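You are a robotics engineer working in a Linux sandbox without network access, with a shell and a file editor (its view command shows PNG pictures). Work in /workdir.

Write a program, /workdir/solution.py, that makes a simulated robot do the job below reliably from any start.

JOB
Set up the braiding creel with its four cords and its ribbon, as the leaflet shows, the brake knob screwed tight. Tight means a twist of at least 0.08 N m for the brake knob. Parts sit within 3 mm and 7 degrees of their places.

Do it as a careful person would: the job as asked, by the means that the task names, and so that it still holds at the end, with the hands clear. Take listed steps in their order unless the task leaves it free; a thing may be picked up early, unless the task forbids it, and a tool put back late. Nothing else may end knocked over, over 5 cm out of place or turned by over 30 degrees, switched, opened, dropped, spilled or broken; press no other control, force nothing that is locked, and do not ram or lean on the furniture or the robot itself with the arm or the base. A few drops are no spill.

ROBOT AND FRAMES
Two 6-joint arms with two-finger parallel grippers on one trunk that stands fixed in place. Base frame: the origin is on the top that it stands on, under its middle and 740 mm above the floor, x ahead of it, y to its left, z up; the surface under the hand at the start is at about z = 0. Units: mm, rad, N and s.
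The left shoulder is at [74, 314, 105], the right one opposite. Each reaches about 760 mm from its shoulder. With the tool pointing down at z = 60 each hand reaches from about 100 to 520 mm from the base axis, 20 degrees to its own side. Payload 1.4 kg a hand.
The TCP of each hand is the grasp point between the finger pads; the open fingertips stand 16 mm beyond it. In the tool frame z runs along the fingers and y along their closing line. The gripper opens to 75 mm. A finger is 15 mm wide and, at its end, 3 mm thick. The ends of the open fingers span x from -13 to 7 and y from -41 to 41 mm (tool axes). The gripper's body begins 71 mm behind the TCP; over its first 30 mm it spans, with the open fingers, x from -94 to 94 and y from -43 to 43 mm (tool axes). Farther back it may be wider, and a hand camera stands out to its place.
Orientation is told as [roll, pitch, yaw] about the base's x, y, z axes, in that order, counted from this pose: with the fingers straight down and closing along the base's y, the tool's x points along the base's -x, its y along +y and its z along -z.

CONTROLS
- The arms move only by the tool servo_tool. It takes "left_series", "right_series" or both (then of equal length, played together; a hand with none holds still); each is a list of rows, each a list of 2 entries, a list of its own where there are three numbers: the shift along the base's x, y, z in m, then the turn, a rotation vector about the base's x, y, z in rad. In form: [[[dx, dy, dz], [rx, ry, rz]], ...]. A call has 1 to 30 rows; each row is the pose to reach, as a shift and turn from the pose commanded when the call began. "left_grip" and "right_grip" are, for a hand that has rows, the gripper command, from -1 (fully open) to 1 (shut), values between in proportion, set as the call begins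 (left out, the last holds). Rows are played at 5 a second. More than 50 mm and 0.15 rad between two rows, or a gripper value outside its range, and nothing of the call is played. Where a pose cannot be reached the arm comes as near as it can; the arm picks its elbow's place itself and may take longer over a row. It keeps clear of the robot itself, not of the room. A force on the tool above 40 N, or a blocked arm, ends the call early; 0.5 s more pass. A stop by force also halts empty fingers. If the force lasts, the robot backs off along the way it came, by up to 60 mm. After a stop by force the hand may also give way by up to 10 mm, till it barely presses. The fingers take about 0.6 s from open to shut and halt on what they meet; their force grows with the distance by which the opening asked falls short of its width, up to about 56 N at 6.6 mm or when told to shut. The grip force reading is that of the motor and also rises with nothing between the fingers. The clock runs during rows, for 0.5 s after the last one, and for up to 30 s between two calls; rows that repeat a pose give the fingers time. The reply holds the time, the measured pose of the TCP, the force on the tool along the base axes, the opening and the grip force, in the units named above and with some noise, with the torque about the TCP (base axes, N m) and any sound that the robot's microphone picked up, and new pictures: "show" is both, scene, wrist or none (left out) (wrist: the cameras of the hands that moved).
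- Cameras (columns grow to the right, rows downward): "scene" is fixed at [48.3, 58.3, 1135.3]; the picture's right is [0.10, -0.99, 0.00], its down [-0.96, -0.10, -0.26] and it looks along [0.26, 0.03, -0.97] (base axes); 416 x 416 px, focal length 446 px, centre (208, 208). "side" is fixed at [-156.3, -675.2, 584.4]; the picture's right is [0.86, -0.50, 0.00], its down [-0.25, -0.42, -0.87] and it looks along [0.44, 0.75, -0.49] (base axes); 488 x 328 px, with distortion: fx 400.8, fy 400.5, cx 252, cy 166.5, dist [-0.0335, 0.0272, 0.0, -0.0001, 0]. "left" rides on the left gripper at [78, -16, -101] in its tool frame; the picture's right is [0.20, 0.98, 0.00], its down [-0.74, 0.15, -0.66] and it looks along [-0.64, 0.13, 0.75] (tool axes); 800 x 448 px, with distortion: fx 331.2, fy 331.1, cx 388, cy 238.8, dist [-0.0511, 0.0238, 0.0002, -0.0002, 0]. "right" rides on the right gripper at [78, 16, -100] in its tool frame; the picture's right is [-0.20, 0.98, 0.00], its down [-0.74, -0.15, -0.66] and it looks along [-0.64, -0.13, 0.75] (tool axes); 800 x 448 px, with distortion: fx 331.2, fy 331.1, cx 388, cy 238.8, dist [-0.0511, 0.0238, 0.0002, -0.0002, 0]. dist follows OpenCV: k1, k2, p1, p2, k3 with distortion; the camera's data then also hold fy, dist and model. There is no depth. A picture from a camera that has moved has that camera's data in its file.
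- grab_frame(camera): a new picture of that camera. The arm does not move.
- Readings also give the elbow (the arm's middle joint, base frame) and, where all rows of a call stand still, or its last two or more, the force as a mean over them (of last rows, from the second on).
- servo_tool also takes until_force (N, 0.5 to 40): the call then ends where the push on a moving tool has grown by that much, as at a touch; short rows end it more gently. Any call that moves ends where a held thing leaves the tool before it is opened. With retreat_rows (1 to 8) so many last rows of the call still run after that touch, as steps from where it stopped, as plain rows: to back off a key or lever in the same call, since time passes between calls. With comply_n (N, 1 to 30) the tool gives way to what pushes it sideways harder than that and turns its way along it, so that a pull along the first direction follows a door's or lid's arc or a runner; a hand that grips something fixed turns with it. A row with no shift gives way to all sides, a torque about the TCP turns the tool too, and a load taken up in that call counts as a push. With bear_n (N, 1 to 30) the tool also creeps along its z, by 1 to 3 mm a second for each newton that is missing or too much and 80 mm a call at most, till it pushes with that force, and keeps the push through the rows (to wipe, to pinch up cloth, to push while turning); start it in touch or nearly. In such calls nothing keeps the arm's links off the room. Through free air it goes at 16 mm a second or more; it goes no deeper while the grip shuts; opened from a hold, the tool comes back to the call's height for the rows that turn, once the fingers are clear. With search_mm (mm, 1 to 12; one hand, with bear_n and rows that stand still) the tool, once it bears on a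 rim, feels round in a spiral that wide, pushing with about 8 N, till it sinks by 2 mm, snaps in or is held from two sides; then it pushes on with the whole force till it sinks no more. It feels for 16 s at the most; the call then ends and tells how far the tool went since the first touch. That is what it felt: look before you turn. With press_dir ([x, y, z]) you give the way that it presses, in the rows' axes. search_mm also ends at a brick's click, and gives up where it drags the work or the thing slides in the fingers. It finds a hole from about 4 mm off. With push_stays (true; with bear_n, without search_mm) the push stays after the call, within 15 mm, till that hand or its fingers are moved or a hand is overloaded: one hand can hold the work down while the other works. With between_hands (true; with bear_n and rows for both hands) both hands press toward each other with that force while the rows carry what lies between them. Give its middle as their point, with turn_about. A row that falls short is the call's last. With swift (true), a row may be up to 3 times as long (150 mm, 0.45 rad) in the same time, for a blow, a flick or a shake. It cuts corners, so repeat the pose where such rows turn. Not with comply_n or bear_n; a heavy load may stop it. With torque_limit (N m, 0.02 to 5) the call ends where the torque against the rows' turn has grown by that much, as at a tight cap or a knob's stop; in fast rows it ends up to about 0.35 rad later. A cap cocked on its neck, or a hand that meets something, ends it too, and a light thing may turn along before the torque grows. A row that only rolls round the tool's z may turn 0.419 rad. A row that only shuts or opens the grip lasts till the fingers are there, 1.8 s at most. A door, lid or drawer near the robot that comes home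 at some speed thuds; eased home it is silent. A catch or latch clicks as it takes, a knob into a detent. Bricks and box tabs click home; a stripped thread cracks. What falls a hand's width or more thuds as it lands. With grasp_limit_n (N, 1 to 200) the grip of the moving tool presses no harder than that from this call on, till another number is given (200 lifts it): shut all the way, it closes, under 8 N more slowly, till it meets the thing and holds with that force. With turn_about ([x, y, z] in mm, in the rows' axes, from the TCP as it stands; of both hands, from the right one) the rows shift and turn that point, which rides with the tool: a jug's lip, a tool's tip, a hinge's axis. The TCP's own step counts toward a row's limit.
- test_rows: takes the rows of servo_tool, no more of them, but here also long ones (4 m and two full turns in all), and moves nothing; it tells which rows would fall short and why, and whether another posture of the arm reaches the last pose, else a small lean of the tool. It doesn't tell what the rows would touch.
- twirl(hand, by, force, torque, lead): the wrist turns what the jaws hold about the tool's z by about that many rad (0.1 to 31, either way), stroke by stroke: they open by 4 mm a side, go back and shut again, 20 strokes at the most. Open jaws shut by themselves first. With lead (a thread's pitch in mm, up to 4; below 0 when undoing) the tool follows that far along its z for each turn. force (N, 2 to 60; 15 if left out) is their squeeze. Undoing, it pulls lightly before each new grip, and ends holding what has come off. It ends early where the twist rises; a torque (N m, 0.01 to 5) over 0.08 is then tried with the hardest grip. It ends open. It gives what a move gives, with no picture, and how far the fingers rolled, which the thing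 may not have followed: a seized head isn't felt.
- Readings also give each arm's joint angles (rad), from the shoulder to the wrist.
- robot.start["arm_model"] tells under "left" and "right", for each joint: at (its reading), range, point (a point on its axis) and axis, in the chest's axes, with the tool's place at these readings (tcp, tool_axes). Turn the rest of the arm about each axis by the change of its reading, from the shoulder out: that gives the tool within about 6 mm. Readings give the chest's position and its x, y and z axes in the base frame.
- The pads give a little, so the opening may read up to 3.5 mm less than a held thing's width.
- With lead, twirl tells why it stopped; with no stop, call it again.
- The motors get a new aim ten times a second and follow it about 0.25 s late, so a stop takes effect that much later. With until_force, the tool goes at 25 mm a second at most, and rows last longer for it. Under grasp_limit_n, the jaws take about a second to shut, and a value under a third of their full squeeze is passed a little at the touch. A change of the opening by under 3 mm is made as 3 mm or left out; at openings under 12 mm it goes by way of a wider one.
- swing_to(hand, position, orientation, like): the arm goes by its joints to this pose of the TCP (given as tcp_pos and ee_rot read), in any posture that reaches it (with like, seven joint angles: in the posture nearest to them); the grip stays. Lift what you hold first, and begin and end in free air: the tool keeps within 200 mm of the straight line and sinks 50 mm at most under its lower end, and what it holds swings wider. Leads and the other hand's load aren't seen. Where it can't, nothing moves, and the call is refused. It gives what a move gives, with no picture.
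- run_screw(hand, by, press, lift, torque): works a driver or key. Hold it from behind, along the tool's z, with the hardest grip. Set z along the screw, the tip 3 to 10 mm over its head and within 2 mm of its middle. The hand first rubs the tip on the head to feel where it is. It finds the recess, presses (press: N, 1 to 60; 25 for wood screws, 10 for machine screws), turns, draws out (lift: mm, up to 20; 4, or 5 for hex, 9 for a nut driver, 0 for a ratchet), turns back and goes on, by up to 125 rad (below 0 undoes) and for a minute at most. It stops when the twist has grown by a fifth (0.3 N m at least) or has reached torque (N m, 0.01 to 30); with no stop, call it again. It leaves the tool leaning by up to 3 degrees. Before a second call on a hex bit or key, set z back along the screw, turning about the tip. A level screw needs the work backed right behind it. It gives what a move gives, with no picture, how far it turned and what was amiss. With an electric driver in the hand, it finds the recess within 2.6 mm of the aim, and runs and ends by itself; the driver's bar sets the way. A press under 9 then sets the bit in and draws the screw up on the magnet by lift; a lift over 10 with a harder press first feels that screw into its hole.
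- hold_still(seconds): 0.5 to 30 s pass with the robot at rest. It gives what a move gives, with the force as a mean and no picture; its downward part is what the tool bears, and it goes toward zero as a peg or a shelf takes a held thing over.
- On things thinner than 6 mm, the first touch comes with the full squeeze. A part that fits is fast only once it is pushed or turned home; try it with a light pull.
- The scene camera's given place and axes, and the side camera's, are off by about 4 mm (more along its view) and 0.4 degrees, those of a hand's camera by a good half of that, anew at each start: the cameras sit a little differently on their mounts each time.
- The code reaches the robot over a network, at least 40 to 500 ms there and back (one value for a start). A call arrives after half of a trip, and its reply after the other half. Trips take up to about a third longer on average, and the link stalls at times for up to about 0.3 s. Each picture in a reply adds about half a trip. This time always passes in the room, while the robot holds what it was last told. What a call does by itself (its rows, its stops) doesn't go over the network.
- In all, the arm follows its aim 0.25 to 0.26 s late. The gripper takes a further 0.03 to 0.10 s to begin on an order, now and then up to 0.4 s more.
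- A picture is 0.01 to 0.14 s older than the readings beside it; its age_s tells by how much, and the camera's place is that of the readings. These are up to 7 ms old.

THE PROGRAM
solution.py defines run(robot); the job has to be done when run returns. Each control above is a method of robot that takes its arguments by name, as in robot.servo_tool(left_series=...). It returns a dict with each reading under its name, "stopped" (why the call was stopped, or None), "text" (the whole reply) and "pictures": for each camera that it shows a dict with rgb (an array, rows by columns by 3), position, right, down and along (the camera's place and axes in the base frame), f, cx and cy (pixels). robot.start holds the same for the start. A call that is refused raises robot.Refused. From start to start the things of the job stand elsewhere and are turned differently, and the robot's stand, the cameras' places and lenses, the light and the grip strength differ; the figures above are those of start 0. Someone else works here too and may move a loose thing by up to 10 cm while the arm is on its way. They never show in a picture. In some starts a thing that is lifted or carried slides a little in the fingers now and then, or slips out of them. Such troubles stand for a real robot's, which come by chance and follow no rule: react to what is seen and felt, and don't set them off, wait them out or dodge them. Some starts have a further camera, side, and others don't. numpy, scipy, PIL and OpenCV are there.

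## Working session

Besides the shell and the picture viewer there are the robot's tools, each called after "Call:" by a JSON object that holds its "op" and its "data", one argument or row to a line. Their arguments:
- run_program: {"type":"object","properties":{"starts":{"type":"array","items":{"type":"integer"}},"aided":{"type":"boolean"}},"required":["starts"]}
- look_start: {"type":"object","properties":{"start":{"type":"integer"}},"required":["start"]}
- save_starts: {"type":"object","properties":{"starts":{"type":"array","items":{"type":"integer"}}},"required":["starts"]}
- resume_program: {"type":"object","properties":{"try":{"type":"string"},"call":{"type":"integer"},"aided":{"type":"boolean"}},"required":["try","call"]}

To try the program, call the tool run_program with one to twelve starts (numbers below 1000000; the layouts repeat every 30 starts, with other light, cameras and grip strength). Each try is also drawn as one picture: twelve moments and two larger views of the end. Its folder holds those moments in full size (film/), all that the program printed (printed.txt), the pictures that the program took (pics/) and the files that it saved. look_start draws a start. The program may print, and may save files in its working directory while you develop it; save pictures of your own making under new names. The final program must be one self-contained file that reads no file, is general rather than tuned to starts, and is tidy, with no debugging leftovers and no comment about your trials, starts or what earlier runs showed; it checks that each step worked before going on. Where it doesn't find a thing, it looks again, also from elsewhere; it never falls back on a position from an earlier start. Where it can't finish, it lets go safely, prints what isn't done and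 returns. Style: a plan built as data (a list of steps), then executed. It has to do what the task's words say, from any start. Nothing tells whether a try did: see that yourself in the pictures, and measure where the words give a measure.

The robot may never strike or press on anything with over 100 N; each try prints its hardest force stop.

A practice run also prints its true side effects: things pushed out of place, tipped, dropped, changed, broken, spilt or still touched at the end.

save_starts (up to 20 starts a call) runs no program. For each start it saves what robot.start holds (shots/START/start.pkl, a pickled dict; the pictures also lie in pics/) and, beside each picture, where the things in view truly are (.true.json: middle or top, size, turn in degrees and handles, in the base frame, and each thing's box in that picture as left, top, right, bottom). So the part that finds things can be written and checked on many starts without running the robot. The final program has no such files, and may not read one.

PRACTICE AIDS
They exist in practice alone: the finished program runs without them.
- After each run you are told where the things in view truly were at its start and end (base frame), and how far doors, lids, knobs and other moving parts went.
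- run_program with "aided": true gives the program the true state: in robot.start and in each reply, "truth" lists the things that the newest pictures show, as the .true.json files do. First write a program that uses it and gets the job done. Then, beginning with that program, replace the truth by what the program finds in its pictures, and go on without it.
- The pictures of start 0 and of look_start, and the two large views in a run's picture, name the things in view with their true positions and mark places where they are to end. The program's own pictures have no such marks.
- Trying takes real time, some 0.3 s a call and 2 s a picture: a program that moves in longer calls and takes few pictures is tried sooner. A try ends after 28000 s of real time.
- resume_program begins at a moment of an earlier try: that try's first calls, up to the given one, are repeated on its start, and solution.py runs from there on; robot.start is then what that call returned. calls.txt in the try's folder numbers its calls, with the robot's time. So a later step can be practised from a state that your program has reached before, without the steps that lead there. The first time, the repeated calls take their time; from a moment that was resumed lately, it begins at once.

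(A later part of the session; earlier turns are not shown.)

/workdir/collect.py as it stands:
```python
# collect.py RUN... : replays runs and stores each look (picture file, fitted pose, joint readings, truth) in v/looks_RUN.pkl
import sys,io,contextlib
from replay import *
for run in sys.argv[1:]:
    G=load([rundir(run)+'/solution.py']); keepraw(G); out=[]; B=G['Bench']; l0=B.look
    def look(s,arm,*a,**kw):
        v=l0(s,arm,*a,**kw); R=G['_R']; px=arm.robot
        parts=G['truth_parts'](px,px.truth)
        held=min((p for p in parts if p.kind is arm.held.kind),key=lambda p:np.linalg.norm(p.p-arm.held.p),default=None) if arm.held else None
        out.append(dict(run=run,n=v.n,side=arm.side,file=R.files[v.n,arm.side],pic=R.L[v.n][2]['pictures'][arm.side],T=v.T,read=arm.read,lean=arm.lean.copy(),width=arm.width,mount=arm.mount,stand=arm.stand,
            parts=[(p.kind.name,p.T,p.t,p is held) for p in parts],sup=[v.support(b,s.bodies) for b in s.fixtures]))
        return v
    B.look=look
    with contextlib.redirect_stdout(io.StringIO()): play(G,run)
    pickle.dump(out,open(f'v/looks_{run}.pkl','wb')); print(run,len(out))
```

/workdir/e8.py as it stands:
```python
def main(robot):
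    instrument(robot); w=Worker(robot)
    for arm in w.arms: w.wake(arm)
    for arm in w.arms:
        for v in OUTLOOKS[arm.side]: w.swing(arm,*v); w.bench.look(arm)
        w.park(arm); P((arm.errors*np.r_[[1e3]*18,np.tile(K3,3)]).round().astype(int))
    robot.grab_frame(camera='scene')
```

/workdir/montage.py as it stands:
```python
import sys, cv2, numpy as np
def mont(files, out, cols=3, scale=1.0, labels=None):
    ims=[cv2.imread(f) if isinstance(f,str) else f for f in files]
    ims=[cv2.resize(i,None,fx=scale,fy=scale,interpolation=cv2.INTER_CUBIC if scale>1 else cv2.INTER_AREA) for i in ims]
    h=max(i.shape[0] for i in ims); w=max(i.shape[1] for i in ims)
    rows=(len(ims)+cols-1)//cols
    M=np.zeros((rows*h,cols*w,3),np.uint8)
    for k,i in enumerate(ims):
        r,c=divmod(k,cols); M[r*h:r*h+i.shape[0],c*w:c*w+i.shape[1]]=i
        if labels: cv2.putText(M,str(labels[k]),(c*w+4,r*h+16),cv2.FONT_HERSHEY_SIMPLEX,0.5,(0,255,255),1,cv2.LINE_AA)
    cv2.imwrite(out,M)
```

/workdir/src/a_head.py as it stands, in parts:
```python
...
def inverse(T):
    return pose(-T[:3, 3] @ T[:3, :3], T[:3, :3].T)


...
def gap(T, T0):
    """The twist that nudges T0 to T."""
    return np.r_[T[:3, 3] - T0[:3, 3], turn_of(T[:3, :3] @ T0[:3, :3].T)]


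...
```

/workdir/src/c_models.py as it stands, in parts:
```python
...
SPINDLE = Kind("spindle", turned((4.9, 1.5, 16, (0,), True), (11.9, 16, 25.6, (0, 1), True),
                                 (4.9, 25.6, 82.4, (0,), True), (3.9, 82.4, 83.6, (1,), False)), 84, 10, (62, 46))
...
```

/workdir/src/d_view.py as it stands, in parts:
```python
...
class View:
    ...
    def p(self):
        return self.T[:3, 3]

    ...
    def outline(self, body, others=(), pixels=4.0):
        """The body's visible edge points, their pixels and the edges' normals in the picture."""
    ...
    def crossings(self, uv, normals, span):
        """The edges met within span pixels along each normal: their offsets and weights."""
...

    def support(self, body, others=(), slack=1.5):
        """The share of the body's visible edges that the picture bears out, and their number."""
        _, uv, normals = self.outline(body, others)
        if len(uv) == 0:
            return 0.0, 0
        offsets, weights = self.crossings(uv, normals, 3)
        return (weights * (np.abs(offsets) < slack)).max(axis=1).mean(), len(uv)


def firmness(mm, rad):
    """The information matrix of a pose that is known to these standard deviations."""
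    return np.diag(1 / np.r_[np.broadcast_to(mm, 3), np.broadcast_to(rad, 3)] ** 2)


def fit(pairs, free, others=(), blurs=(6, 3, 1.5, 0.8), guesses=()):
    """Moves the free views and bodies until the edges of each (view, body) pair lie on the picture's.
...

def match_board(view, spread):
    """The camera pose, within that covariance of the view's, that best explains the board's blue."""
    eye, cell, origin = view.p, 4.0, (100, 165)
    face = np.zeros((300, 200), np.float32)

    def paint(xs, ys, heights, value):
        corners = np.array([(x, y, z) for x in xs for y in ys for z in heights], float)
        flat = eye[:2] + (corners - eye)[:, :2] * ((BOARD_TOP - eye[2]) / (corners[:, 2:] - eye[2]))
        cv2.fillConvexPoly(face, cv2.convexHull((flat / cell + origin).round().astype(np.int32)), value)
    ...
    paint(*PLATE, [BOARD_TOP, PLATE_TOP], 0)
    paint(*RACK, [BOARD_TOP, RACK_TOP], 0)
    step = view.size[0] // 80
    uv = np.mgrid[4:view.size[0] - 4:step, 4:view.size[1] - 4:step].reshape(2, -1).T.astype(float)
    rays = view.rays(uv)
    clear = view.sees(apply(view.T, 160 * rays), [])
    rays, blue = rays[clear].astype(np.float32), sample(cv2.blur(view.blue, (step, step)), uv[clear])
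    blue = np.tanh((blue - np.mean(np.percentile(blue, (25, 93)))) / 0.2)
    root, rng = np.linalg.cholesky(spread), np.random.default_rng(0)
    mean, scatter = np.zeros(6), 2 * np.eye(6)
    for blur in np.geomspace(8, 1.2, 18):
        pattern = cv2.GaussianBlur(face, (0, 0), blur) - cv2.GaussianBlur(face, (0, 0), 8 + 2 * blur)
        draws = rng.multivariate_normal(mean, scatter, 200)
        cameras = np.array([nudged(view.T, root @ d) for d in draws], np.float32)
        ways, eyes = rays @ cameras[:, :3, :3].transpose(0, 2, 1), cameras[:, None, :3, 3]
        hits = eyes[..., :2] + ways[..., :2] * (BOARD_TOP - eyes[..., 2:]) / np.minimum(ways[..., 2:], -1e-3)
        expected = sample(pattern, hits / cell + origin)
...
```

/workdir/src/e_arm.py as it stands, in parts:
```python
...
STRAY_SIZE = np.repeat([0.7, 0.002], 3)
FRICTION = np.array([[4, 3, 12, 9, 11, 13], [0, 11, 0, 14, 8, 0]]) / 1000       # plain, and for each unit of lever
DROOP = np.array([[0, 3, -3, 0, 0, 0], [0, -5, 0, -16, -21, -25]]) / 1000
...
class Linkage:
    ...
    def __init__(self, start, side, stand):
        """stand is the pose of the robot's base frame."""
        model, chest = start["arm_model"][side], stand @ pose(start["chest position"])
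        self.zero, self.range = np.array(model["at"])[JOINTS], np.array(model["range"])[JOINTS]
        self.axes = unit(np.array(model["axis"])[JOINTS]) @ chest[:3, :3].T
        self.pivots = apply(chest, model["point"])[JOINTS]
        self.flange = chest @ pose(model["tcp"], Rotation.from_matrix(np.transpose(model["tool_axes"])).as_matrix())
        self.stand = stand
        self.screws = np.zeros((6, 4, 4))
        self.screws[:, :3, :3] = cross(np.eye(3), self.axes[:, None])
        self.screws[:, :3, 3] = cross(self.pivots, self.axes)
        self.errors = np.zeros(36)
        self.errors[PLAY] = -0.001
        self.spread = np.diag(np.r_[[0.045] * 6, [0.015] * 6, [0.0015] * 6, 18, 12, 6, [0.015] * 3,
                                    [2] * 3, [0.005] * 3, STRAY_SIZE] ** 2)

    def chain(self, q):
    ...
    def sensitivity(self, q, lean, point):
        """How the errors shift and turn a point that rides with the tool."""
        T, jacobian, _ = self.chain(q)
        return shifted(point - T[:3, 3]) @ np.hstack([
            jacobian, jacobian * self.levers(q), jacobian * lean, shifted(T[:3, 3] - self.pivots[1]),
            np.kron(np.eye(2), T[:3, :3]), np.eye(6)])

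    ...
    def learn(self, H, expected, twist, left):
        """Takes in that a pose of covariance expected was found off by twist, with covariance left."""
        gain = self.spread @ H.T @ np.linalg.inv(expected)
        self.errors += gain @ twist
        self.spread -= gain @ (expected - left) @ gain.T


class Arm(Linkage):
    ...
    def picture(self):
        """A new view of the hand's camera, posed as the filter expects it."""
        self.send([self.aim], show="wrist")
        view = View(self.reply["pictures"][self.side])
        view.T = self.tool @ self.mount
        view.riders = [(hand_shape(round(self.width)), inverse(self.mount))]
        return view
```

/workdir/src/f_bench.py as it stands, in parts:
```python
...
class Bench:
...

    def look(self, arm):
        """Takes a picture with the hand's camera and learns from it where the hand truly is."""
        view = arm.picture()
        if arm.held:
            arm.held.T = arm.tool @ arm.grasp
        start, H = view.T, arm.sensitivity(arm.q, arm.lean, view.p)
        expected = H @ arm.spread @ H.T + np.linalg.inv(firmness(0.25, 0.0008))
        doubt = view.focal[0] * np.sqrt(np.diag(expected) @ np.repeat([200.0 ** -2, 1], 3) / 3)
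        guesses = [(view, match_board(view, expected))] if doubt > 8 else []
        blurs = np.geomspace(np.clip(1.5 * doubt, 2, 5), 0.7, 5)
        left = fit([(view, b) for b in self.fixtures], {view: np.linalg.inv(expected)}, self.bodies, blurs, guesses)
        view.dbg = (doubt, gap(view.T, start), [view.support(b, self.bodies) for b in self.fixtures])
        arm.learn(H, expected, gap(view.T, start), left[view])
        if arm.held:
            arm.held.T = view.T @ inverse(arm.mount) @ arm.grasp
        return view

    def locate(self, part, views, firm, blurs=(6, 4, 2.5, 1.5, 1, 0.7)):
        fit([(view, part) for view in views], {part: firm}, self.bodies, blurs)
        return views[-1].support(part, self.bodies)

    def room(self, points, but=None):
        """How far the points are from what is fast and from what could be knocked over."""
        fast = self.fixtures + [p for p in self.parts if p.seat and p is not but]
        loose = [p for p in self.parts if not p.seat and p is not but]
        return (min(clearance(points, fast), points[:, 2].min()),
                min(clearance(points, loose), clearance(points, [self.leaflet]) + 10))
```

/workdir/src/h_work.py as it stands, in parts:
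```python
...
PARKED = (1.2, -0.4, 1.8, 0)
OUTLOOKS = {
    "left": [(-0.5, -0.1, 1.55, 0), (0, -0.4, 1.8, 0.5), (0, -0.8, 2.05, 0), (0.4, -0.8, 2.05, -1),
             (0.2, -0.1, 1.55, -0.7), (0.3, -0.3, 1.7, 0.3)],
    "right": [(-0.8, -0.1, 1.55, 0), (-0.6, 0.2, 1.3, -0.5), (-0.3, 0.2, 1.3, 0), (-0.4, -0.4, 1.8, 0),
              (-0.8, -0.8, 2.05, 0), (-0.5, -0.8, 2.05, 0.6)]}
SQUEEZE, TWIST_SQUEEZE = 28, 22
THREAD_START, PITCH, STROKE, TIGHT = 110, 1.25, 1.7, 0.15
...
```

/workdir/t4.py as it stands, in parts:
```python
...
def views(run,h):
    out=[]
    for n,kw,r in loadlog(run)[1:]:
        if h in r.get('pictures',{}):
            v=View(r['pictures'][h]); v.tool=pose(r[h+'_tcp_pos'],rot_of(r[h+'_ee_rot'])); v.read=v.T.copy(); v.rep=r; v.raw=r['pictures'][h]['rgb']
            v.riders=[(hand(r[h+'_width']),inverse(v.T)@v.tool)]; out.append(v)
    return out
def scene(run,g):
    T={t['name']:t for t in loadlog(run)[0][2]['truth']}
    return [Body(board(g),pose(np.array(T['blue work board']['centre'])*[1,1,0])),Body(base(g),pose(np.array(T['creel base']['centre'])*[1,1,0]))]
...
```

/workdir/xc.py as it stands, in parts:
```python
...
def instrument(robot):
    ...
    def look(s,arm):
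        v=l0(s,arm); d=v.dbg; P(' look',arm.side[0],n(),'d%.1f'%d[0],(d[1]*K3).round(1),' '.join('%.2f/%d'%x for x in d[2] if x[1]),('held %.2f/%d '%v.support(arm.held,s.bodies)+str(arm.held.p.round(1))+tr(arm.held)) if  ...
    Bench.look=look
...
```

```bash
cd /workdir; python - <<'E'
s=open('src/h_work.py').read()
a=s.index('OUTLOOKS = {'); b=s.index('SQUEEZE, TWIST')
s=s[:a]+'''OUTLOOKS = {
    "left": [(0, -0.8, 2.05, 0), (0.4, -0.8, 2.05, -1), (0, -0.4, 1.8, 0.5), (-0.5, -0.1, 1.55, 0),
             (0.2, -0.1, 1.55, -0.7), (0.15, 0.2, 1.3, 0)],
    "right": [(-0.4, -0.4, 1.8, 0), (-0.5, -0.8, 2.05, 0.6), (-0.8, -0.8, 2.05, 0), (-0.8, -0.1, 1.55, 0),
              (-0.4, 0.2, 1.3, 0), (0, -0.3, 1.7, 0)]}
'''+s[b:]
open('src/h_work.py','w').write(s)

s=open('src/d_view.py').read()
s=s.replace("def match_board(view, spread):","def match_board(view, spread, seed=0):").replace("default_rng(0)","default_rng(seed)")
a=s.index("    def support(self"); b=s.index("def firmness")
s=s[:a]+'''    def support(self, bodies, others):
        """How many of the bodies' visible edge points the picture bears out, and how many there are."""
        borne = count = 0
        for body in bodies:
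            _, uv, normals = self.outline(body, others)
            if len(uv):
                offsets, weights = self.crossings(uv, normals, 3)
                borne, count = borne + (weights * (np.abs(offsets) < 1.5)).max(axis=1).sum(), count + len(uv)
        return np.array([borne, count])


'''+s[b:]
open('src/d_view.py','w').write(s)

s=open('src/e_arm.py').read()
s=s.replace('''        self.spread = np.diag(np.r_[[0.045] * 6, [0.015] * 6, [0.0015] * 6, 18, 12, 6, [0.015] * 3,
                                    [2] * 3, [0.005] * 3, STRAY_SIZE] ** 2)
''','''        self.spread = FIRST_SPREAD.copy()
''').replace('''FRICTION = ''','''FIRST_SPREAD = np.diag(np.r_[[0.045] * 6, [0.015] * 6, [0.0015] * 6, 18, 12, 6, [0.015] * 3,
                             [2] * 3, [0.005] * 3, STRAY_SIZE] ** 2)
FRICTION = ''')
open('src/e_arm.py','w').write(s)

s=open('src/f_bench.py').read()
a=s.index("    def look(self"); b=s.index("    def room(")
s=s[:a]+'''    def look(self, arm):
        """Takes a picture with the hand's camera and learns from it where the hand truly is."""
        view = arm.picture()
        start, H = view.T, arm.sensitivity(arm.q, arm.lean, view.p)
        marks = self.fixtures + [p for p in self.parts if p.seat and p.kind is SPINDLE]
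        if arm.held:
            arm.held.T = arm.tool @ arm.grasp
        for seed, more in enumerate((0, 0, 0.002, 0.02, 0.02, 0.2, 0.2)):
            spread = arm.spread + more * FIRST_SPREAD
            expected = H @ spread @ H.T + np.linalg.inv(firmness(0.25, 0.0008))
            doubt = view.focal[0] * np.sqrt(np.diag(expected) @ np.repeat([200.0 ** -2, 1], 3) / 3)
            guesses = [(view, match_board(view, expected, seed))] if doubt > 8 else []
            blurs = np.geomspace(np.clip(1.5 * doubt, 2, 6) + 2 * (seed > 0), 0.7, 6)
            left = fit([(view, b) for b in marks], {view: np.linalg.inv(expected)}, self.bodies, blurs, guesses)
            borne, count = view.support(marks, self.bodies)
            view.dbg = (doubt, gap(view.T, start), [(borne / (count + 1e-9), count)] + [(0, seed)])
            if borne > (0.65 * count + 60 if doubt > 8 else 0.55 * count):
                arm.spread = spread
                arm.learn(H, expected, gap(view.T, start), left[view])
                break
            view.T = start
            if count < 120:
                break
        if arm.held:
            arm.held.T = view.T @ inverse(arm.mount) @ arm.grasp
        return view

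    def locate(self, part, views, firm, blurs=(6, 4, 2.5, 1.5, 1, 0.7)):
        fit([(view, part) for view in views], {part: firm}, self.bodies, blurs)
        borne, count = views[-1].support([part], self.bodies)
        return borne / (count + 1e-9), count

'''+s[b:]
open('src/f_bench.py','w').write(s)
s=open('xc.py').read()
s=s.replace("v.support(arm.held,s.bodies)","tuple(v.support([arm.held],s.bodies))").replace("held %.2f/%d","held %.0f/%d")
open('xc.py','w').write(s)
E
./build.sh dev xc.py e8.py
```

```text
1218 solution.py
```

Call:
{"op": "run_program", "data": {
  "starts": [63,37,39,43,44,45,47,50,52,54],
  "aided": true
}}

```text
start 63: the program ran to its end; ended at 65 s after 31 calls; force stops 0; side effects: none; picture: runs/023_start63/film.png
truly, at the start (base frame, mm): creel base middle [375.0, 104.0, 61.0], turned 2.0 degrees; creel spindle middle [593.0, 439.0, 10.0], turned 58.0 degrees; cord bobbin middle [458.0, 442.0, 34.0], turned 62.0 degrees; creel spindle middle [378.0, 235.0, 51.0], turned 100.0 degrees; cord bobbin middle [269.0, 429.0, 34.0], turned -82.0 degrees; creel spindle middle [543.0, 359.0, 42.0], turned 31.0 degrees; cord bobbin middle [241.0, 280.0, 34.0], turned 116.0 degrees; creel spindle middle [455.0, -14.0, 51.0], turned 14.0 degrees; cord bobbin middle [316.0, 276.0, 34.0], turned 39.0 degrees; ribbon bobbin middle [445.0, -324.0, 18.0], turned 3.0 degrees; brake disc middle [338.0, -326.0, 15.0], turned -30.0 degrees; guide comb middle [457.0, -228.0, 36.0], turned -88.0 degrees; brake knob middle [426.0, -260.0, 20.0], turned -88.0 degrees; blue work board middle [377.0, 44.0, 13.0], turned -88.0 degrees; napkin middle [325.0, 613.0, 19.0], its own corners [[330.0, 726.0, 1.0], [367.0, 634.0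, 1.0], [284.0, 519.0, 1.0], [240.0, 672.0, 1.0]], 33% lying open; leaflet middle [677.0, 45.0, 133.0], turned -90.0 degrees
truly, at the end (base frame, mm): creel base middle [375.0, 104.0, 61.0], turned 2.0 degrees; creel spindle middle [593.0, 439.0, 10.0], turned 58.0 degrees; cord bobbin middle [458.0, 442.0, 34.0], turned 62.0 degrees; creel spindle middle [378.0, 235.0, 51.0], turned 100.0 degrees; cord bobbin middle [269.0, 429.0, 34.0], turned -82.0 degrees; creel spindle middle [543.0, 359.0, 42.0], turned 31.0 degrees; cord bobbin middle [241.0, 280.0, 34.0], turned 116.0 degrees; creel spindle middle [455.0, -14.0, 51.0], turned 14.0 degrees; cord bobbin middle [316.0, 276.0, 34.0], turned 39.0 degrees; ribbon bobbin middle [445.0, -324.0, 18.0], turned 3.0 degrees; brake disc middle [338.0, -326.0, 15.0], turned -30.0 degrees; guide comb middle [457.0, -228.0, 36.0], turned -88.0 degrees; brake knob middle [426.0, -260.0, 20.0], turned -88.0 degrees; napkin middle [325.0, 613.0, 19.0], its own corners [[330.0, 726.0, 1.0], [367.0, 634.0, 1.0], [284.0, 519.0, 1.0], [240.0, 672.0, 1.0]], 33% lying open

start 37: the program ran to its end; ended at 58 s after 31 calls; force stops 0; side effects: none; picture: runs/023_start37/film.png
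truly, at the start (base frame, mm): creel base middle [340.0, 160.0, 61.0], turned 0.0 degrees; creel spindle middle [446.0, 493.0, 51.0], turned 20.0 degrees; cord bobbin middle [524.0, 362.0, 25.0], turned -162.0 degrees; creel spindle middle [395.0, 265.0, 51.0], turned -173.0 degrees; cord bobbin middle [222.0, 370.0, 34.0], turned -15.0 degrees; creel spindle middle [391.0, 440.0, 19.0], turned -178.0 degrees; cord bobbin middle [262.0, 449.0, 34.0], turned 34.0 degrees; creel spindle middle [377.0, 49.0, 51.0], turned 151.0 degrees; cord bobbin middle [304.0, 325.0, 34.0], turned 151.0 degrees; ribbon bobbin middle [267.0, -317.0, 18.0], turned 0.0 degrees; brake disc middle [423.0, -272.0, 15.0], turned 161.0 degrees; guide comb middle [410.0, -175.0, 36.0], turned -90.0 degrees; brake knob middle [274.0, -229.0, 20.0], turned -73.0 degrees; blue work board middle [340.0, 100.0, 13.0], turned -90.0 degrees; leaflet middle [615.0, 100.0, 133.0], turned -90.0 degrees; napkin middle [275.0, 663.0, 19.0], its own corners [[280.0, 776.0, 1.0], [317.0, 684.0, 1.0], [235.0, 569.0, 1.0], [190.0, 722.0, 1.0]], 33% lying open
truly, at the end (base frame, mm): creel base middle [340.0, 160.0, 61.0], turned 0.0 degrees; creel spindle middle [446.0, 493.0, 51.0], turned 20.0 degrees; cord bobbin middle [524.0, 362.0, 25.0], turned -162.0 degrees; creel spindle middle [395.0, 265.0, 51.0], turned -173.0 degrees; cord bobbin middle [222.0, 370.0, 34.0], turned -15.0 degrees; creel spindle middle [391.0, 440.0, 19.0], turned -178.0 degrees; cord bobbin middle [262.0, 449.0, 34.0], turned 34.0 degrees; creel spindle middle [377.0, 49.0, 51.0], turned 151.0 degrees; cord bobbin middle [304.0, 325.0, 34.0], turned 151.0 degrees; ribbon bobbin middle [267.0, -317.0, 18.0], turned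 0.0 degrees; brake disc middle [423.0, -272.0, 15.0], turned 161.0 degrees; guide comb middle [410.0, -175.0, 36.0], turned -90.0 degrees; brake knob middle [274.0, -229.0, 20.0], turned -73.0 degrees; napkin middle [275.0, 663.0, 19.0], its own corners [[280.0, 776.0, 1.0], [317.0, 684.0, 1.0], [235.0, 569.0, 1.0], [190.0, 722.0, 1.0]], 33% lying open

start 39: the program ran to its end; ended at 62 s after 31 calls; force stops 0; side effects: none; picture: runs/023_start39/film.png
truly, at the start (base frame, mm): creel base middle [390.0, 110.0, 61.0], turned 0.0 degrees; creel spindle middle [463.0, 441.0, 51.0], turned 163.0 degrees; cord bobbin middle [528.0, 395.0, 34.0], turned -106.0 degrees; creel spindle middle [421.0, 214.0, 51.0], turned 47.0 degrees; cord bobbin middle [331.0, 410.0, 34.0], turned -76.0 degrees; creel spindle middle [457.0, 398.0, 51.0], turned -78.0 degrees; cord bobbin middle [272.0, 258.0, 34.0], turned -54.0 degrees; creel spindle middle [502.0, 191.0, 33.0], turned 157.0 degrees; cord bobbin middle [345.0, 250.0, 34.0], turned -90.0 degrees; ribbon bobbin middle [295.0, -228.0, 18.0], turned 107.0 degrees; brake disc middle [517.0, -199.0, 15.0], turned 78.0 degrees; guide comb middle [460.0, -225.0, 36.0], turned -90.0 degrees; brake knob middle [445.0, -337.0, 20.0], turned -143.0 degrees; napkin middle [325.0, 613.0, 19.0], its own corners [[330.0, 726.0, 1.0], [367.0, 634.0, 1.0], [285.0, 519.0, 1.0], [240.0, 672.0, 1.0]], 33% lying open; blue work board middle [390.0, 50.0, 13.0], turned -90.0 degrees; leaflet middle [670.0, 58.0, 133.0], turned -90.0 degrees
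truly, at the end (base frame, mm): creel base middle [390.0, 110.0, 61.0], turned 0.0 degrees; creel spindle middle [463.0, 441.0, 51.0], turned 163.0 degrees; cord bobbin middle [528.0, 395.0, 34.0], turned -106.0 degrees; creel spindle middle [421.0, 214.0, 51.0], turned 47.0 degrees; cord bobbin middle [331.0, 410.0, 34.0], turned -76.0 degrees; creel spindle middle [457.0, 398.0, 51.0], turned -78.0 degrees; cord bobbin middle [272.0, 258.0, 34.0], turned -54.0 degrees; creel spindle middle [502.0, 191.0, 33.0], turned 157.0 degrees; cord bobbin middle [345.0, 250.0, 34.0], turned -90.0 degrees; ribbon bobbin middle [295.0, -228.0, 18.0], turned 107.0 degrees; brake disc middle [517.0, -199.0, 15.0], turned 78.0 degrees; guide comb middle [460.0, -225.0, 36.0], turned -90.0 degrees; brake knob middle [445.0, -337.0, 20.0], turned -143.0 degrees; napkin middle [325.0, 613.0, 19.0], its own corners [[330.0, 726.0, 1.0], [367.0, 634.0, 1.0], [285.0, 519.0, 1.0], [240.0, 672.0, 1.0]], 33% lying open

start 43: the program ran to its end; ended at 66 s after 31 calls; force stops 0; side effects: none; picture: runs/023_start43/film.png
truly, at the start (base frame, mm): creel base middle [390.0, 110.0, 61.0], turned 0.0 degrees; creel spindle middle [439.0, 473.0, 51.0], turned -158.0 degrees; cord bobbin middle [561.0, 397.0, 32.0], turned -130.0 degrees; creel spindle middle [526.0, -35.0, 51.0], turned 119.0 degrees; cord bobbin middle [351.0, 347.0, 34.0], turned -30.0 degrees; creel spindle middle [480.0, 418.0, 51.0], turned -147.0 degrees; cord bobbin middle [323.0, 421.0, 34.0], turned 153.0 degrees; creel spindle middle [539.0, 178.0, 17.0], turned 60.0 degrees; cord bobbin middle [333.0, 247.0, 34.0], turned 38.0 degrees; ribbon bobbin middle [313.0, -271.0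, 18.0], turned -134.0 degrees; brake disc middle [319.0, -388.0, 15.0], turned -38.0 degrees; guide comb middle [460.0, -225.0, 36.0], turned -90.0 degrees; brake knob middle [509.0, -288.0, 20.0], turned -122.0 degrees; napkin middle [325.0, 613.0, 19.0], its own corners [[330.0, 726.0, 1.0], [367.0, 634.0, 1.0], [285.0, 519.0, 1.0], [240.0, 672.0, 1.0]], 33% lying open; blue work board middle [390.0, 50.0, 13.0], turned -90.0 degrees; leaflet middle [664.0, 58.0, 133.0], turned -90.0 degrees
truly, at the end (base frame, mm): creel base middle [390.0, 110.0, 61.0], turned 0.0 degrees; creel spindle middle [439.0, 473.0, 51.0], turned -158.0 degrees; cord bobbin middle [561.0, 397.0, 32.0], turned -130.0 degrees; creel spindle middle [526.0, -35.0, 51.0], turned 119.0 degrees; cord bobbin middle [351.0, 347.0, 34.0], turned -30.0 degrees; creel spindle middle [480.0, 418.0, 51.0], turned -147.0 degrees; cord bobbin middle [323.0, 421.0, 34.0], turned 153.0 degrees; creel spindle middle [539.0, 178.0, 17.0], turned 60.0 degrees; cord bobbin middle [333.0, 247.0, 34.0], turned 38.0 degrees; ribbon bobbin middle [313.0, -271.0, 18.0], turned -134.0 degrees; brake disc middle [319.0, -388.0, 15.0], turned -38.0 degrees; guide comb middle [460.0, -225.0, 36.0], turned -90.0 degrees; brake knob middle [509.0, -288.0, 20.0], turned -122.0 degrees; napkin middle [325.0, 613.0, 19.0], its own corners [[330.0, 726.0, 1.0], [367.0, 634.0, 1.0], [285.0, 519.0, 1.0], [240.0, 672.0, 1.0]], 33% lying open

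start 44: the program ran to its end; ended at 55 s after 31 calls; force stops 0; side effects: none; picture: runs/023_start44/film.png
truly, at the start (base frame, mm): creel base middle [290.0, 160.0, 61.0], turned 0.0 degrees; creel spindle middle [459.0, 463.0, 42.0], turned -23.0 degrees; cord bobbin middle [343.0, 463.0, 34.0], turned 163.0 degrees; creel spindle middle [249.0, 267.0, 19.0], turned -77.0 degrees; cord bobbin middle [153.0, 388.0, 34.0], turned -126.0 degrees; creel spindle middle [469.0, 413.0, 42.0], turned 90.0 degrees; cord bobbin middle [229.0, 399.0, 34.0], turned 92.0 degrees; creel spindle middle [352.0, 43.0, 51.0], turned -43.0 degrees; cord bobbin middle [245.0, 300.0, 34.0], turned -90.0 degrees; ribbon bobbin middle [195.0, -240.0, 18.0], turned -169.0 degrees; brake disc middle [338.0, -283.0, 15.0], turned 109.0 degrees; guide comb middle [360.0, -175.0, 36.0], turned -90.0 degrees; brake knob middle [317.0, -210.0, 20.0], turned 159.0 degrees; napkin middle [225.0, 663.0, 19.0], its own corners [[230.0, 776.0, 1.0], [267.0, 684.0, 1.0], [185.0, 569.0, 1.0], [140.0, 722.0, 1.0]], 33% lying open; leaflet middle [577.0, 59.0, 133.0], turned -90.0 degrees; blue work board middle [290.0, 100.0, 13.0], turned -90.0 degrees
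truly, at the end (base frame, mm): creel base middle [290.0, 160.0, 61.0], turned 0.0 degrees; creel spindle middle [459.0, 463.0, 42.0], turned -23.0 degrees; cord bobbin middle [343.0, 463.0, 34.0], turned 163.0 degrees; creel spindle middle [249.0, 267.0, 19.0], turned -77.0 degrees; cord bobbin middle [153.0, 388.0, 34.0], turned -126.0 degrees; creel spindle middle [469.0, 413.0, 42.0], turned 90.0 degrees; cord bobbin middle [229.0, 399.0, 34.0], turned 92.0 degrees; creel spindle middle [352.0, 43.0, 51.0], turned -43.0 degrees; cord bobbin middle [245.0, 300.0, 34.0], turned -90.0 degrees; ribbon bobbin middle [195.0, -240.0, 18.0], turned -169.0 degrees; brake disc middle [338.0, -283.0, 15.0], turned 109.0 degrees; guide comb middle [360.0, -175.0, 36.0], turned -90.0 degrees; brake knob middle [317.0, -210.0, 20.0], turned 159.0 degrees; napkin middle [225.0, 663.0, 19.0], its own corners [[230.0, 776.0, 1.0], [267.0, 684.0, 1.0], [185.0, 569.0, 1.0], [140.0, 722.0, 1.0]], 33% lying open; blue work board middle [290.0, 100.0, 13.0], turned -90.0 degrees

start 45: the program ran to its end; ended at 55 s after 31 calls; force stops 0; side effects: none; picture: runs/023_start45/film.png
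truly, at the start (base frame, mm): creel base middle [390.0, 110.0, 61.0], turned 0.0 degrees; creel spindle middle [451.0, 468.0, 51.0], turned 24.0 degrees; cord bobbin middle [478.0, 407.0, 34.0], turned -109.0 degrees; creel spindle middle [472.0, 191.0, 32.0], turned 176.0 degrees; cord bobbin middle [339.0, 383.0, 34.0], turned 47.0 degrees; creel spindle middle [527.0, 344.0, 51.0], turned -9.0 degrees; cord bobbin middle [246.0, 322.0, 34.0], turned -45.0 degrees; creel spindle middle [512.0, 215.0, 51.0], turned 64.0 degrees; cord bobbin middle [346.0, 235.0, 34.0], turned 119.0 degrees; ribbon bobbin middle [293.0, -189.0, 18.0], turned 129.0 degrees; brake disc middle [321.0, -336.0, 15.0], turned 91.0 degrees; guide comb middle [460.0, -225.0, 36.0], turned -90.0 degrees; brake knob middle [524.0, -208.0, 20.0], turned 73.0 degrees; blue work board middle [390.0, 50.0, 13.0], turned -90.0 degrees; napkin middle [325.0, 613.0, 19.0], its own corners [[330.0, 726.0, 1.0], [367.0, 634.0, 1.0], [285.0, 519.0, 1.0], [240.0, 672.0, 1.0]], 33% lying open; purple work board middle [550.0, 115.0, -182.0], turned -90.0 degrees
truly, at the end (base frame, mm): creel base middle [390.0, 110.0, 61.0], turned 0.0 degrees; creel spindle middle [451.0, 468.0, 51.0], turned 24.0 degrees; cord bobbin middle [478.0, 407.0, 34.0], turned -109.0 degrees; creel spindle middle [472.0, 191.0, 32.0], turned 176.0 degrees; cord bobbin middle [339.0, 383.0, 34.0], turned 47.0 degrees; creel spindle middle [527.0, 344.0, 51.0], turned -9.0 degrees; cord bobbin middle [246.0, 322.0, 34.0], turned -45.0 degrees; creel spindle middle [512.0, 215.0, 51.0], turned 64.0 degrees; cord bobbin middle [346.0, 235.0, 34.0], turned 119.0 degrees; ribbon bobbin middle [293.0, -189.0, 18.0], turned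 129.0 degrees; brake disc middle [321.0, -336.0, 15.0], turned 91.0 degrees; guide comb middle [460.0, -225.0, 36.0], turned -90.0 degrees; brake knob middle [524.0, -208.0, 20.0], turned 73.0 degrees; napkin middle [325.0, 613.0, 19.0], its own corners [[330.0, 726.0, 1.0], [367.0, 634.0, 1.0], [285.0, 519.0, 1.0], [240.0, 672.0, 1.0]], 33% lying open

start 47: the program ran to its end; ended at 57 s after 31 calls; force stops 0; side effects: none; picture: runs/023_start47/film.png
truly, at the start (base frame, mm): creel base middle [340.0, 160.0, 61.0], turned 0.0 degrees; creel spindle middle [406.0, 517.0, 51.0], turned -146.0 degrees; cord bobbin middle [441.0, 408.0, 34.0], turned -40.0 degrees; creel spindle middle [425.0, -10.0, 51.0], turned -63.0 degrees; cord bobbin middle [361.0, 414.0, 34.0], turned 77.0 degrees; creel spindle middle [507.0, 432.0, 42.0], turned -11.0 degrees; cord bobbin middle [278.0, 438.0, 34.0], turned 98.0 degrees; creel spindle middle [371.0, 19.0, 51.0], turned -163.0 degrees; cord bobbin middle [274.0, 282.0, 34.0], turned 51.0 degrees; ribbon bobbin middle [352.0, -203.0, 18.0], turned 28.0 degrees; brake disc middle [255.0, -299.0, 15.0], turned 149.0 degrees; guide comb middle [410.0, -175.0, 36.0], turned -90.0 degrees; brake knob middle [398.0, -352.0, 14.0], turned 58.0 degrees; napkin middle [275.0, 663.0, 19.0], its own corners [[280.0, 776.0, 1.0], [317.0, 684.0, 1.0], [235.0, 569.0, 1.0], [190.0, 722.0, 1.0]], 33% lying open; blue work board middle [340.0, 100.0, 13.0], turned -90.0 degrees
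truly, at the end (base frame, mm): creel base middle [340.0, 160.0, 61.0], turned 0.0 degrees; creel spindle middle [406.0, 517.0, 51.0], turned -146.0 degrees; cord bobbin middle [441.0, 408.0, 34.0], turned -40.0 degrees; creel spindle middle [425.0, -10.0, 51.0], turned -63.0 degrees; cord bobbin middle [361.0, 414.0, 34.0], turned 77.0 degrees; creel spindle middle [507.0, 432.0, 42.0], turned -11.0 degrees; cord bobbin middle [278.0, 438.0, 34.0], turned 98.0 degrees; creel spindle middle [371.0, 19.0, 51.0], turned -163.0 degrees; cord bobbin middle [274.0, 282.0, 34.0], turned 51.0 degrees; ribbon bobbin middle [352.0, -203.0, 18.0], turned 28.0 degrees; brake disc middle [255.0, -299.0, 15.0], turned 149.0 degrees; guide comb middle [410.0, -175.0, 36.0], turned -90.0 degrees; brake knob middle [398.0, -352.0, 14.0], turned 58.0 degrees; napkin middle [275.0, 663.0, 19.0], its own corners [[280.0, 776.0, 1.0], [317.0, 684.0, 1.0], [235.0, 569.0, 1.0], [190.0, 722.0, 1.0]], 33% lying open; blue work board middle [340.0, 100.0, 13.0], turned -90.0 degrees

start 50: the program ran to its end; ended at 56 s after 31 calls; force stops 0; side effects: none; picture: runs/023_start50/film.png
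truly, at the start (base frame, mm): creel base middle [340.0, 110.0, 61.0], turned 0.0 degrees; creel spindle middle [437.0, 381.0, 51.0], turned -12.0 degrees; cord bobbin middle [427.0, 436.0, 34.0], turned 167.0 degrees; creel spindle middle [355.0, 11.0, 51.0], turned 138.0 degrees; cord bobbin middle [220.0, 302.0, 34.0], turned 144.0 degrees; creel spindle middle [495.0, 367.0, 51.0], turned 134.0 degrees; cord bobbin middle [211.0, 219.0, 34.0], turned -79.0 degrees; creel spindle middle [530.0, 270.0, 10.0], turned 95.0 degrees; cord bobbin middle [295.0, 250.0, 34.0], turned -90.0 degrees; ribbon bobbin middle [355.0, -341.0, 18.0], turned 12.0 degrees; brake disc middle [294.0, -204.0, 15.0], turned -137.0 degrees; guide comb middle [410.0, -225.0, 36.0], turned -90.0 degrees; brake knob middle [429.0, -363.0, 20.0], turned 177.0 degrees; blue work board middle [340.0, 50.0, 13.0], turned -90.0 degrees; leaflet middle [615.0, 50.0, 133.0], turned -90.0 degrees; napkin middle [275.0, 613.0, 19.0], its own corners [[280.0, 726.0, 1.0], [317.0, 634.0, 1.0], [235.0, 519.0, 1.0], [190.0, 672.0, 1.0]], 33% lying open
truly, at the end (base frame, mm): creel base middle [340.0, 110.0, 61.0], turned 0.0 degrees; creel spindle middle [437.0, 381.0, 51.0], turned -12.0 degrees; cord bobbin middle [427.0, 436.0, 34.0], turned 167.0 degrees; creel spindle middle [355.0, 11.0, 51.0], turned 138.0 degrees; cord bobbin middle [220.0, 302.0, 34.0], turned 144.0 degrees; creel spindle middle [495.0, 367.0, 51.0], turned 134.0 degrees; cord bobbin middle [211.0, 219.0, 34.0], turned -79.0 degrees; creel spindle middle [530.0, 270.0, 10.0], turned 95.0 degrees; cord bobbin middle [295.0, 250.0, 34.0], turned -90.0 degrees; ribbon bobbin middle [355.0, -341.0, 18.0], turned 12.0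 degrees; brake disc middle [294.0, -204.0, 15.0], turned -137.0 degrees; guide comb middle [410.0, -225.0, 36.0], turned -90.0 degrees; brake knob middle [429.0, -363.0, 20.0], turned 177.0 degrees; napkin middle [275.0, 613.0, 19.0], its own corners [[280.0, 726.0, 1.0], [317.0, 634.0, 1.0], [235.0, 519.0, 1.0], [190.0, 672.0, 1.0]], 33% lying open

start 52: the program ran to its end; ended at 59 s after 31 calls; force stops 0; side effects: none; picture: runs/023_start52/film.png
truly, at the start (base frame, mm): creel base middle [390.0, 160.0, 61.0], turned 0.0 degrees; creel spindle middle [484.0, 493.0, 51.0], turned 60.0 degrees; cord bobbin middle [572.0, 460.0, 29.0], turned -70.0 degrees; creel spindle middle [459.0, 57.0, 51.0], turned -2.0 degrees; cord bobbin middle [423.0, 533.0, 34.0], turned -91.0 degrees; creel spindle middle [579.0, 352.0, 10.0], turned -86.0 degrees; cord bobbin middle [357.0, 462.0, 34.0], turned 166.0 degrees; creel spindle middle [322.0, 38.0, 51.0], turned -123.0 degrees; cord bobbin middle [345.0, 300.0, 34.0], turned -90.0 degrees; ribbon bobbin middle [402.0, -339.0, 18.0], turned -104.0 degrees; brake disc middle [313.0, -240.0, 15.0], turned 28.0 degrees; guide comb middle [460.0, -175.0, 36.0], turned -90.0 degrees; brake knob middle [529.0, -224.0, 20.0], turned -1.0 degrees; napkin middle [325.0, 663.0, 19.0], its own corners [[330.0, 776.0, 1.0], [367.0, 684.0, 1.0], [285.0, 569.0, 1.0], [240.0, 722.0, 1.0]], 33% lying open; blue work board middle [390.0, 100.0, 13.0], turned -90.0 degrees
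truly, at the end (base frame, mm): creel base middle [390.0, 160.0, 61.0], turned 0.0 degrees; creel spindle middle [484.0, 493.0, 51.0], turned 60.0 degrees; cord bobbin middle [572.0, 460.0, 29.0], turned -70.0 degrees; creel spindle middle [459.0, 57.0, 51.0], turned -2.0 degrees; cord bobbin middle [423.0, 533.0, 34.0], turned -91.0 degrees; creel spindle middle [579.0, 352.0, 10.0], turned -86.0 degrees; cord bobbin middle [357.0, 462.0, 34.0], turned 166.0 degrees; creel spindle middle [322.0, 38.0, 51.0], turned -123.0 degrees; cord bobbin middle [345.0, 300.0, 34.0], turned -90.0 degrees; ribbon bobbin middle [402.0, -339.0, 18.0], turned -104.0 degrees; brake disc middle [313.0, -240.0, 15.0], turned 28.0 degrees; guide comb middle [460.0, -175.0, 36.0], turned -90.0 degrees; brake knob middle [529.0, -224.0, 20.0], turned -1.0 degrees; napkin middle [325.0, 663.0, 19.0], its own corners [[330.0, 776.0, 1.0], [367.0, 684.0, 1.0], [285.0, 569.0, 1.0], [240.0, 722.0, 1.0]], 33% lying open

start 54: the program ran to its end; ended at 58 s after 31 calls; force stops 0; side effects: none; picture: runs/023_start54/film.png
truly, at the start (base frame, mm): creel base middle [340.0, 160.0, 61.0], turned 0.0 degrees; creel spindle middle [488.0, 479.0, 51.0], turned -28.0 degrees; cord bobbin middle [517.0, 391.0, 30.0], turned 22.0 degrees; creel spindle middle [472.0, 55.0, 51.0], turned 67.0 degrees; cord bobbin middle [378.0, 489.0, 34.0], turned -10.0 degrees; creel spindle middle [406.0, 432.0, 51.0], turned 132.0 degrees; cord bobbin middle [266.0, 434.0, 34.0], turned 121.0 degrees; creel spindle middle [526.0, 315.0, 15.0], turned 95.0 degrees; cord bobbin middle [334.0, 26.0, 34.0], turned 104.0 degrees; ribbon bobbin middle [429.0, -321.0, 18.0], turned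 -78.0 degrees; brake disc middle [250.0, -325.0, 15.0], turned -111.0 degrees; guide comb middle [410.0, -175.0, 36.0], turned -90.0 degrees; brake knob middle [324.0, -151.0, 20.0], turned 3.0 degrees; napkin middle [275.0, 663.0, 19.0], its own corners [[280.0, 776.0, 1.0], [317.0, 684.0, 1.0], [235.0, 569.0, 1.0], [190.0, 722.0, 1.0]], 33% lying open; blue work board middle [340.0, 100.0, 13.0], turned -90.0 degrees; leaflet middle [625.0, 86.0, 133.0], turned -92.0 degrees
truly, at the end (base frame, mm): creel base middle [340.0, 160.0, 61.0], turned 0.0 degrees; creel spindle middle [488.0, 479.0, 51.0], turned -28.0 degrees; cord bobbin middle [517.0, 391.0, 30.0], turned 22.0 degrees; creel spindle middle [472.0, 55.0, 51.0], turned 67.0 degrees; cord bobbin middle [378.0, 489.0, 34.0], turned -10.0 degrees; creel spindle middle [406.0, 432.0, 51.0], turned 132.0 degrees; cord bobbin middle [266.0, 434.0, 34.0], turned 121.0 degrees; creel spindle middle [526.0, 315.0, 15.0], turned 95.0 degrees; cord bobbin middle [334.0, 26.0, 34.0], turned 104.0 degrees; ribbon bobbin middle [429.0, -321.0, 18.0], turned -78.0 degrees; brake disc middle [250.0, -325.0, 15.0], turned -111.0 degrees; guide comb middle [410.0, -175.0, 36.0], turned -90.0 degrees; brake knob middle [324.0, -151.0, 20.0], turned 3.0 degrees; napkin middle [275.0, 663.0, 19.0], its own corners [[280.0, 776.0, 1.0], [317.0, 684.0, 1.0], [235.0, 569.0, 1.0], [190.0, 722.0, 1.0]], 33% lying open; blue work board middle [340.0, 100.0, 13.0], turned -90.0 degrees
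```

```bash
cd /workdir; for d in runs/023*; do echo -n "${d#runs/} "; grep look $d/dev.txt | awk '{printf "%s ", $(NF-1) ~ /\]$/ ? $NF : $(NF-1) "!" $NF}'; echo; done; sed -i 's/sup=\[v.support(b,s.bodies) for b in s.fixtures\]/sup=v.support(s.fixtures,s.bodies)/' collect.py; python collect.py $(ls runs | grep ^023) | paste -sd' '; python - <<'E'
import cv2,glob
from montage import mont
F=[sorted(glob.glob(d+'/pics/*scene.png'))[-1] for d in sorted(glob.glob('runs/023*'))]
mont([cv2.imread(f)[60:340] for f in F[:8]],'v/a.png',4,1.0)
E
```

```text
023_start37 0.88/598 0.91/414 0.88/512 0.86/694 0.88/541 0.95/358 0.78/571 0.74/480 0.78/512 0.84/480 0.79/509 0.79/227 
023_start39 0.86/573 0.89/368 0.85/457 0.87/667 0.91/467 0.90/320 0.86/605 0.83/570 0.83/547 0.84/604 0.83/598 0.89/289 
023_start43 0.84/570 0.80/361 0.82/440 0.84/660 0.83/434 0.89/327 0.73/520!0.00/6 0.76/580 0.79/559 0.81/617 0.77/601 0.82/294 
023_start44 0.85/530 0.76/441 0.85/434 0.88/695 0.89/510 0.96/311 0.82/515 0.76/405 0.85/465 0.84/501 0.84/434 0.90/233 
023_start45 0.85/571 0.86/360 0.79/454 0.83/689 0.84/473 0.89/321 0.77/564 0.79/535 0.82/529 0.78/602 0.80/596 0.86/275 
023_start47 0.87/627 0.92/402 0.86/507 0.88/697 0.85/525 0.93/359 0.83/583 0.78/485 0.81/478 0.86/474 0.80/536 0.83/237 
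023_start50 0.84/538 0.89/415 0.82/414 0.81/657 0.85/478 0.93/322 0.81/610 0.78/557 0.76/599 0.83/557 0.80/608 0.84/272 
023_start52 0.84/615 0.79/418 0.80/520 0.84/731 0.84/555 0.86/424 0.70/605!0.00/6 0.78/529 0.76/526 0.81/535 0.75/571 0.75/240 
023_start54 0.89/627 0.93/410 0.86/501 0.88/701 0.88/535 0.92/362 0.79/577 0.77/490 0.79/485 0.84/489 0.81/527 0.75/233 
023_start63 0.85/599 0.87/375 0.83/450 0.86/659 0.85/463 0.91/328 0.80/621 0.81/572 0.78/570 0.80/620 0.79/610 0.82/283 
023_start37 12 023_start39 12 023_start43 12 023_start44 12 023_start45 12 023_start47 12 023_start50 12 023_start52 12 023_start54 12 023_start63 12
```

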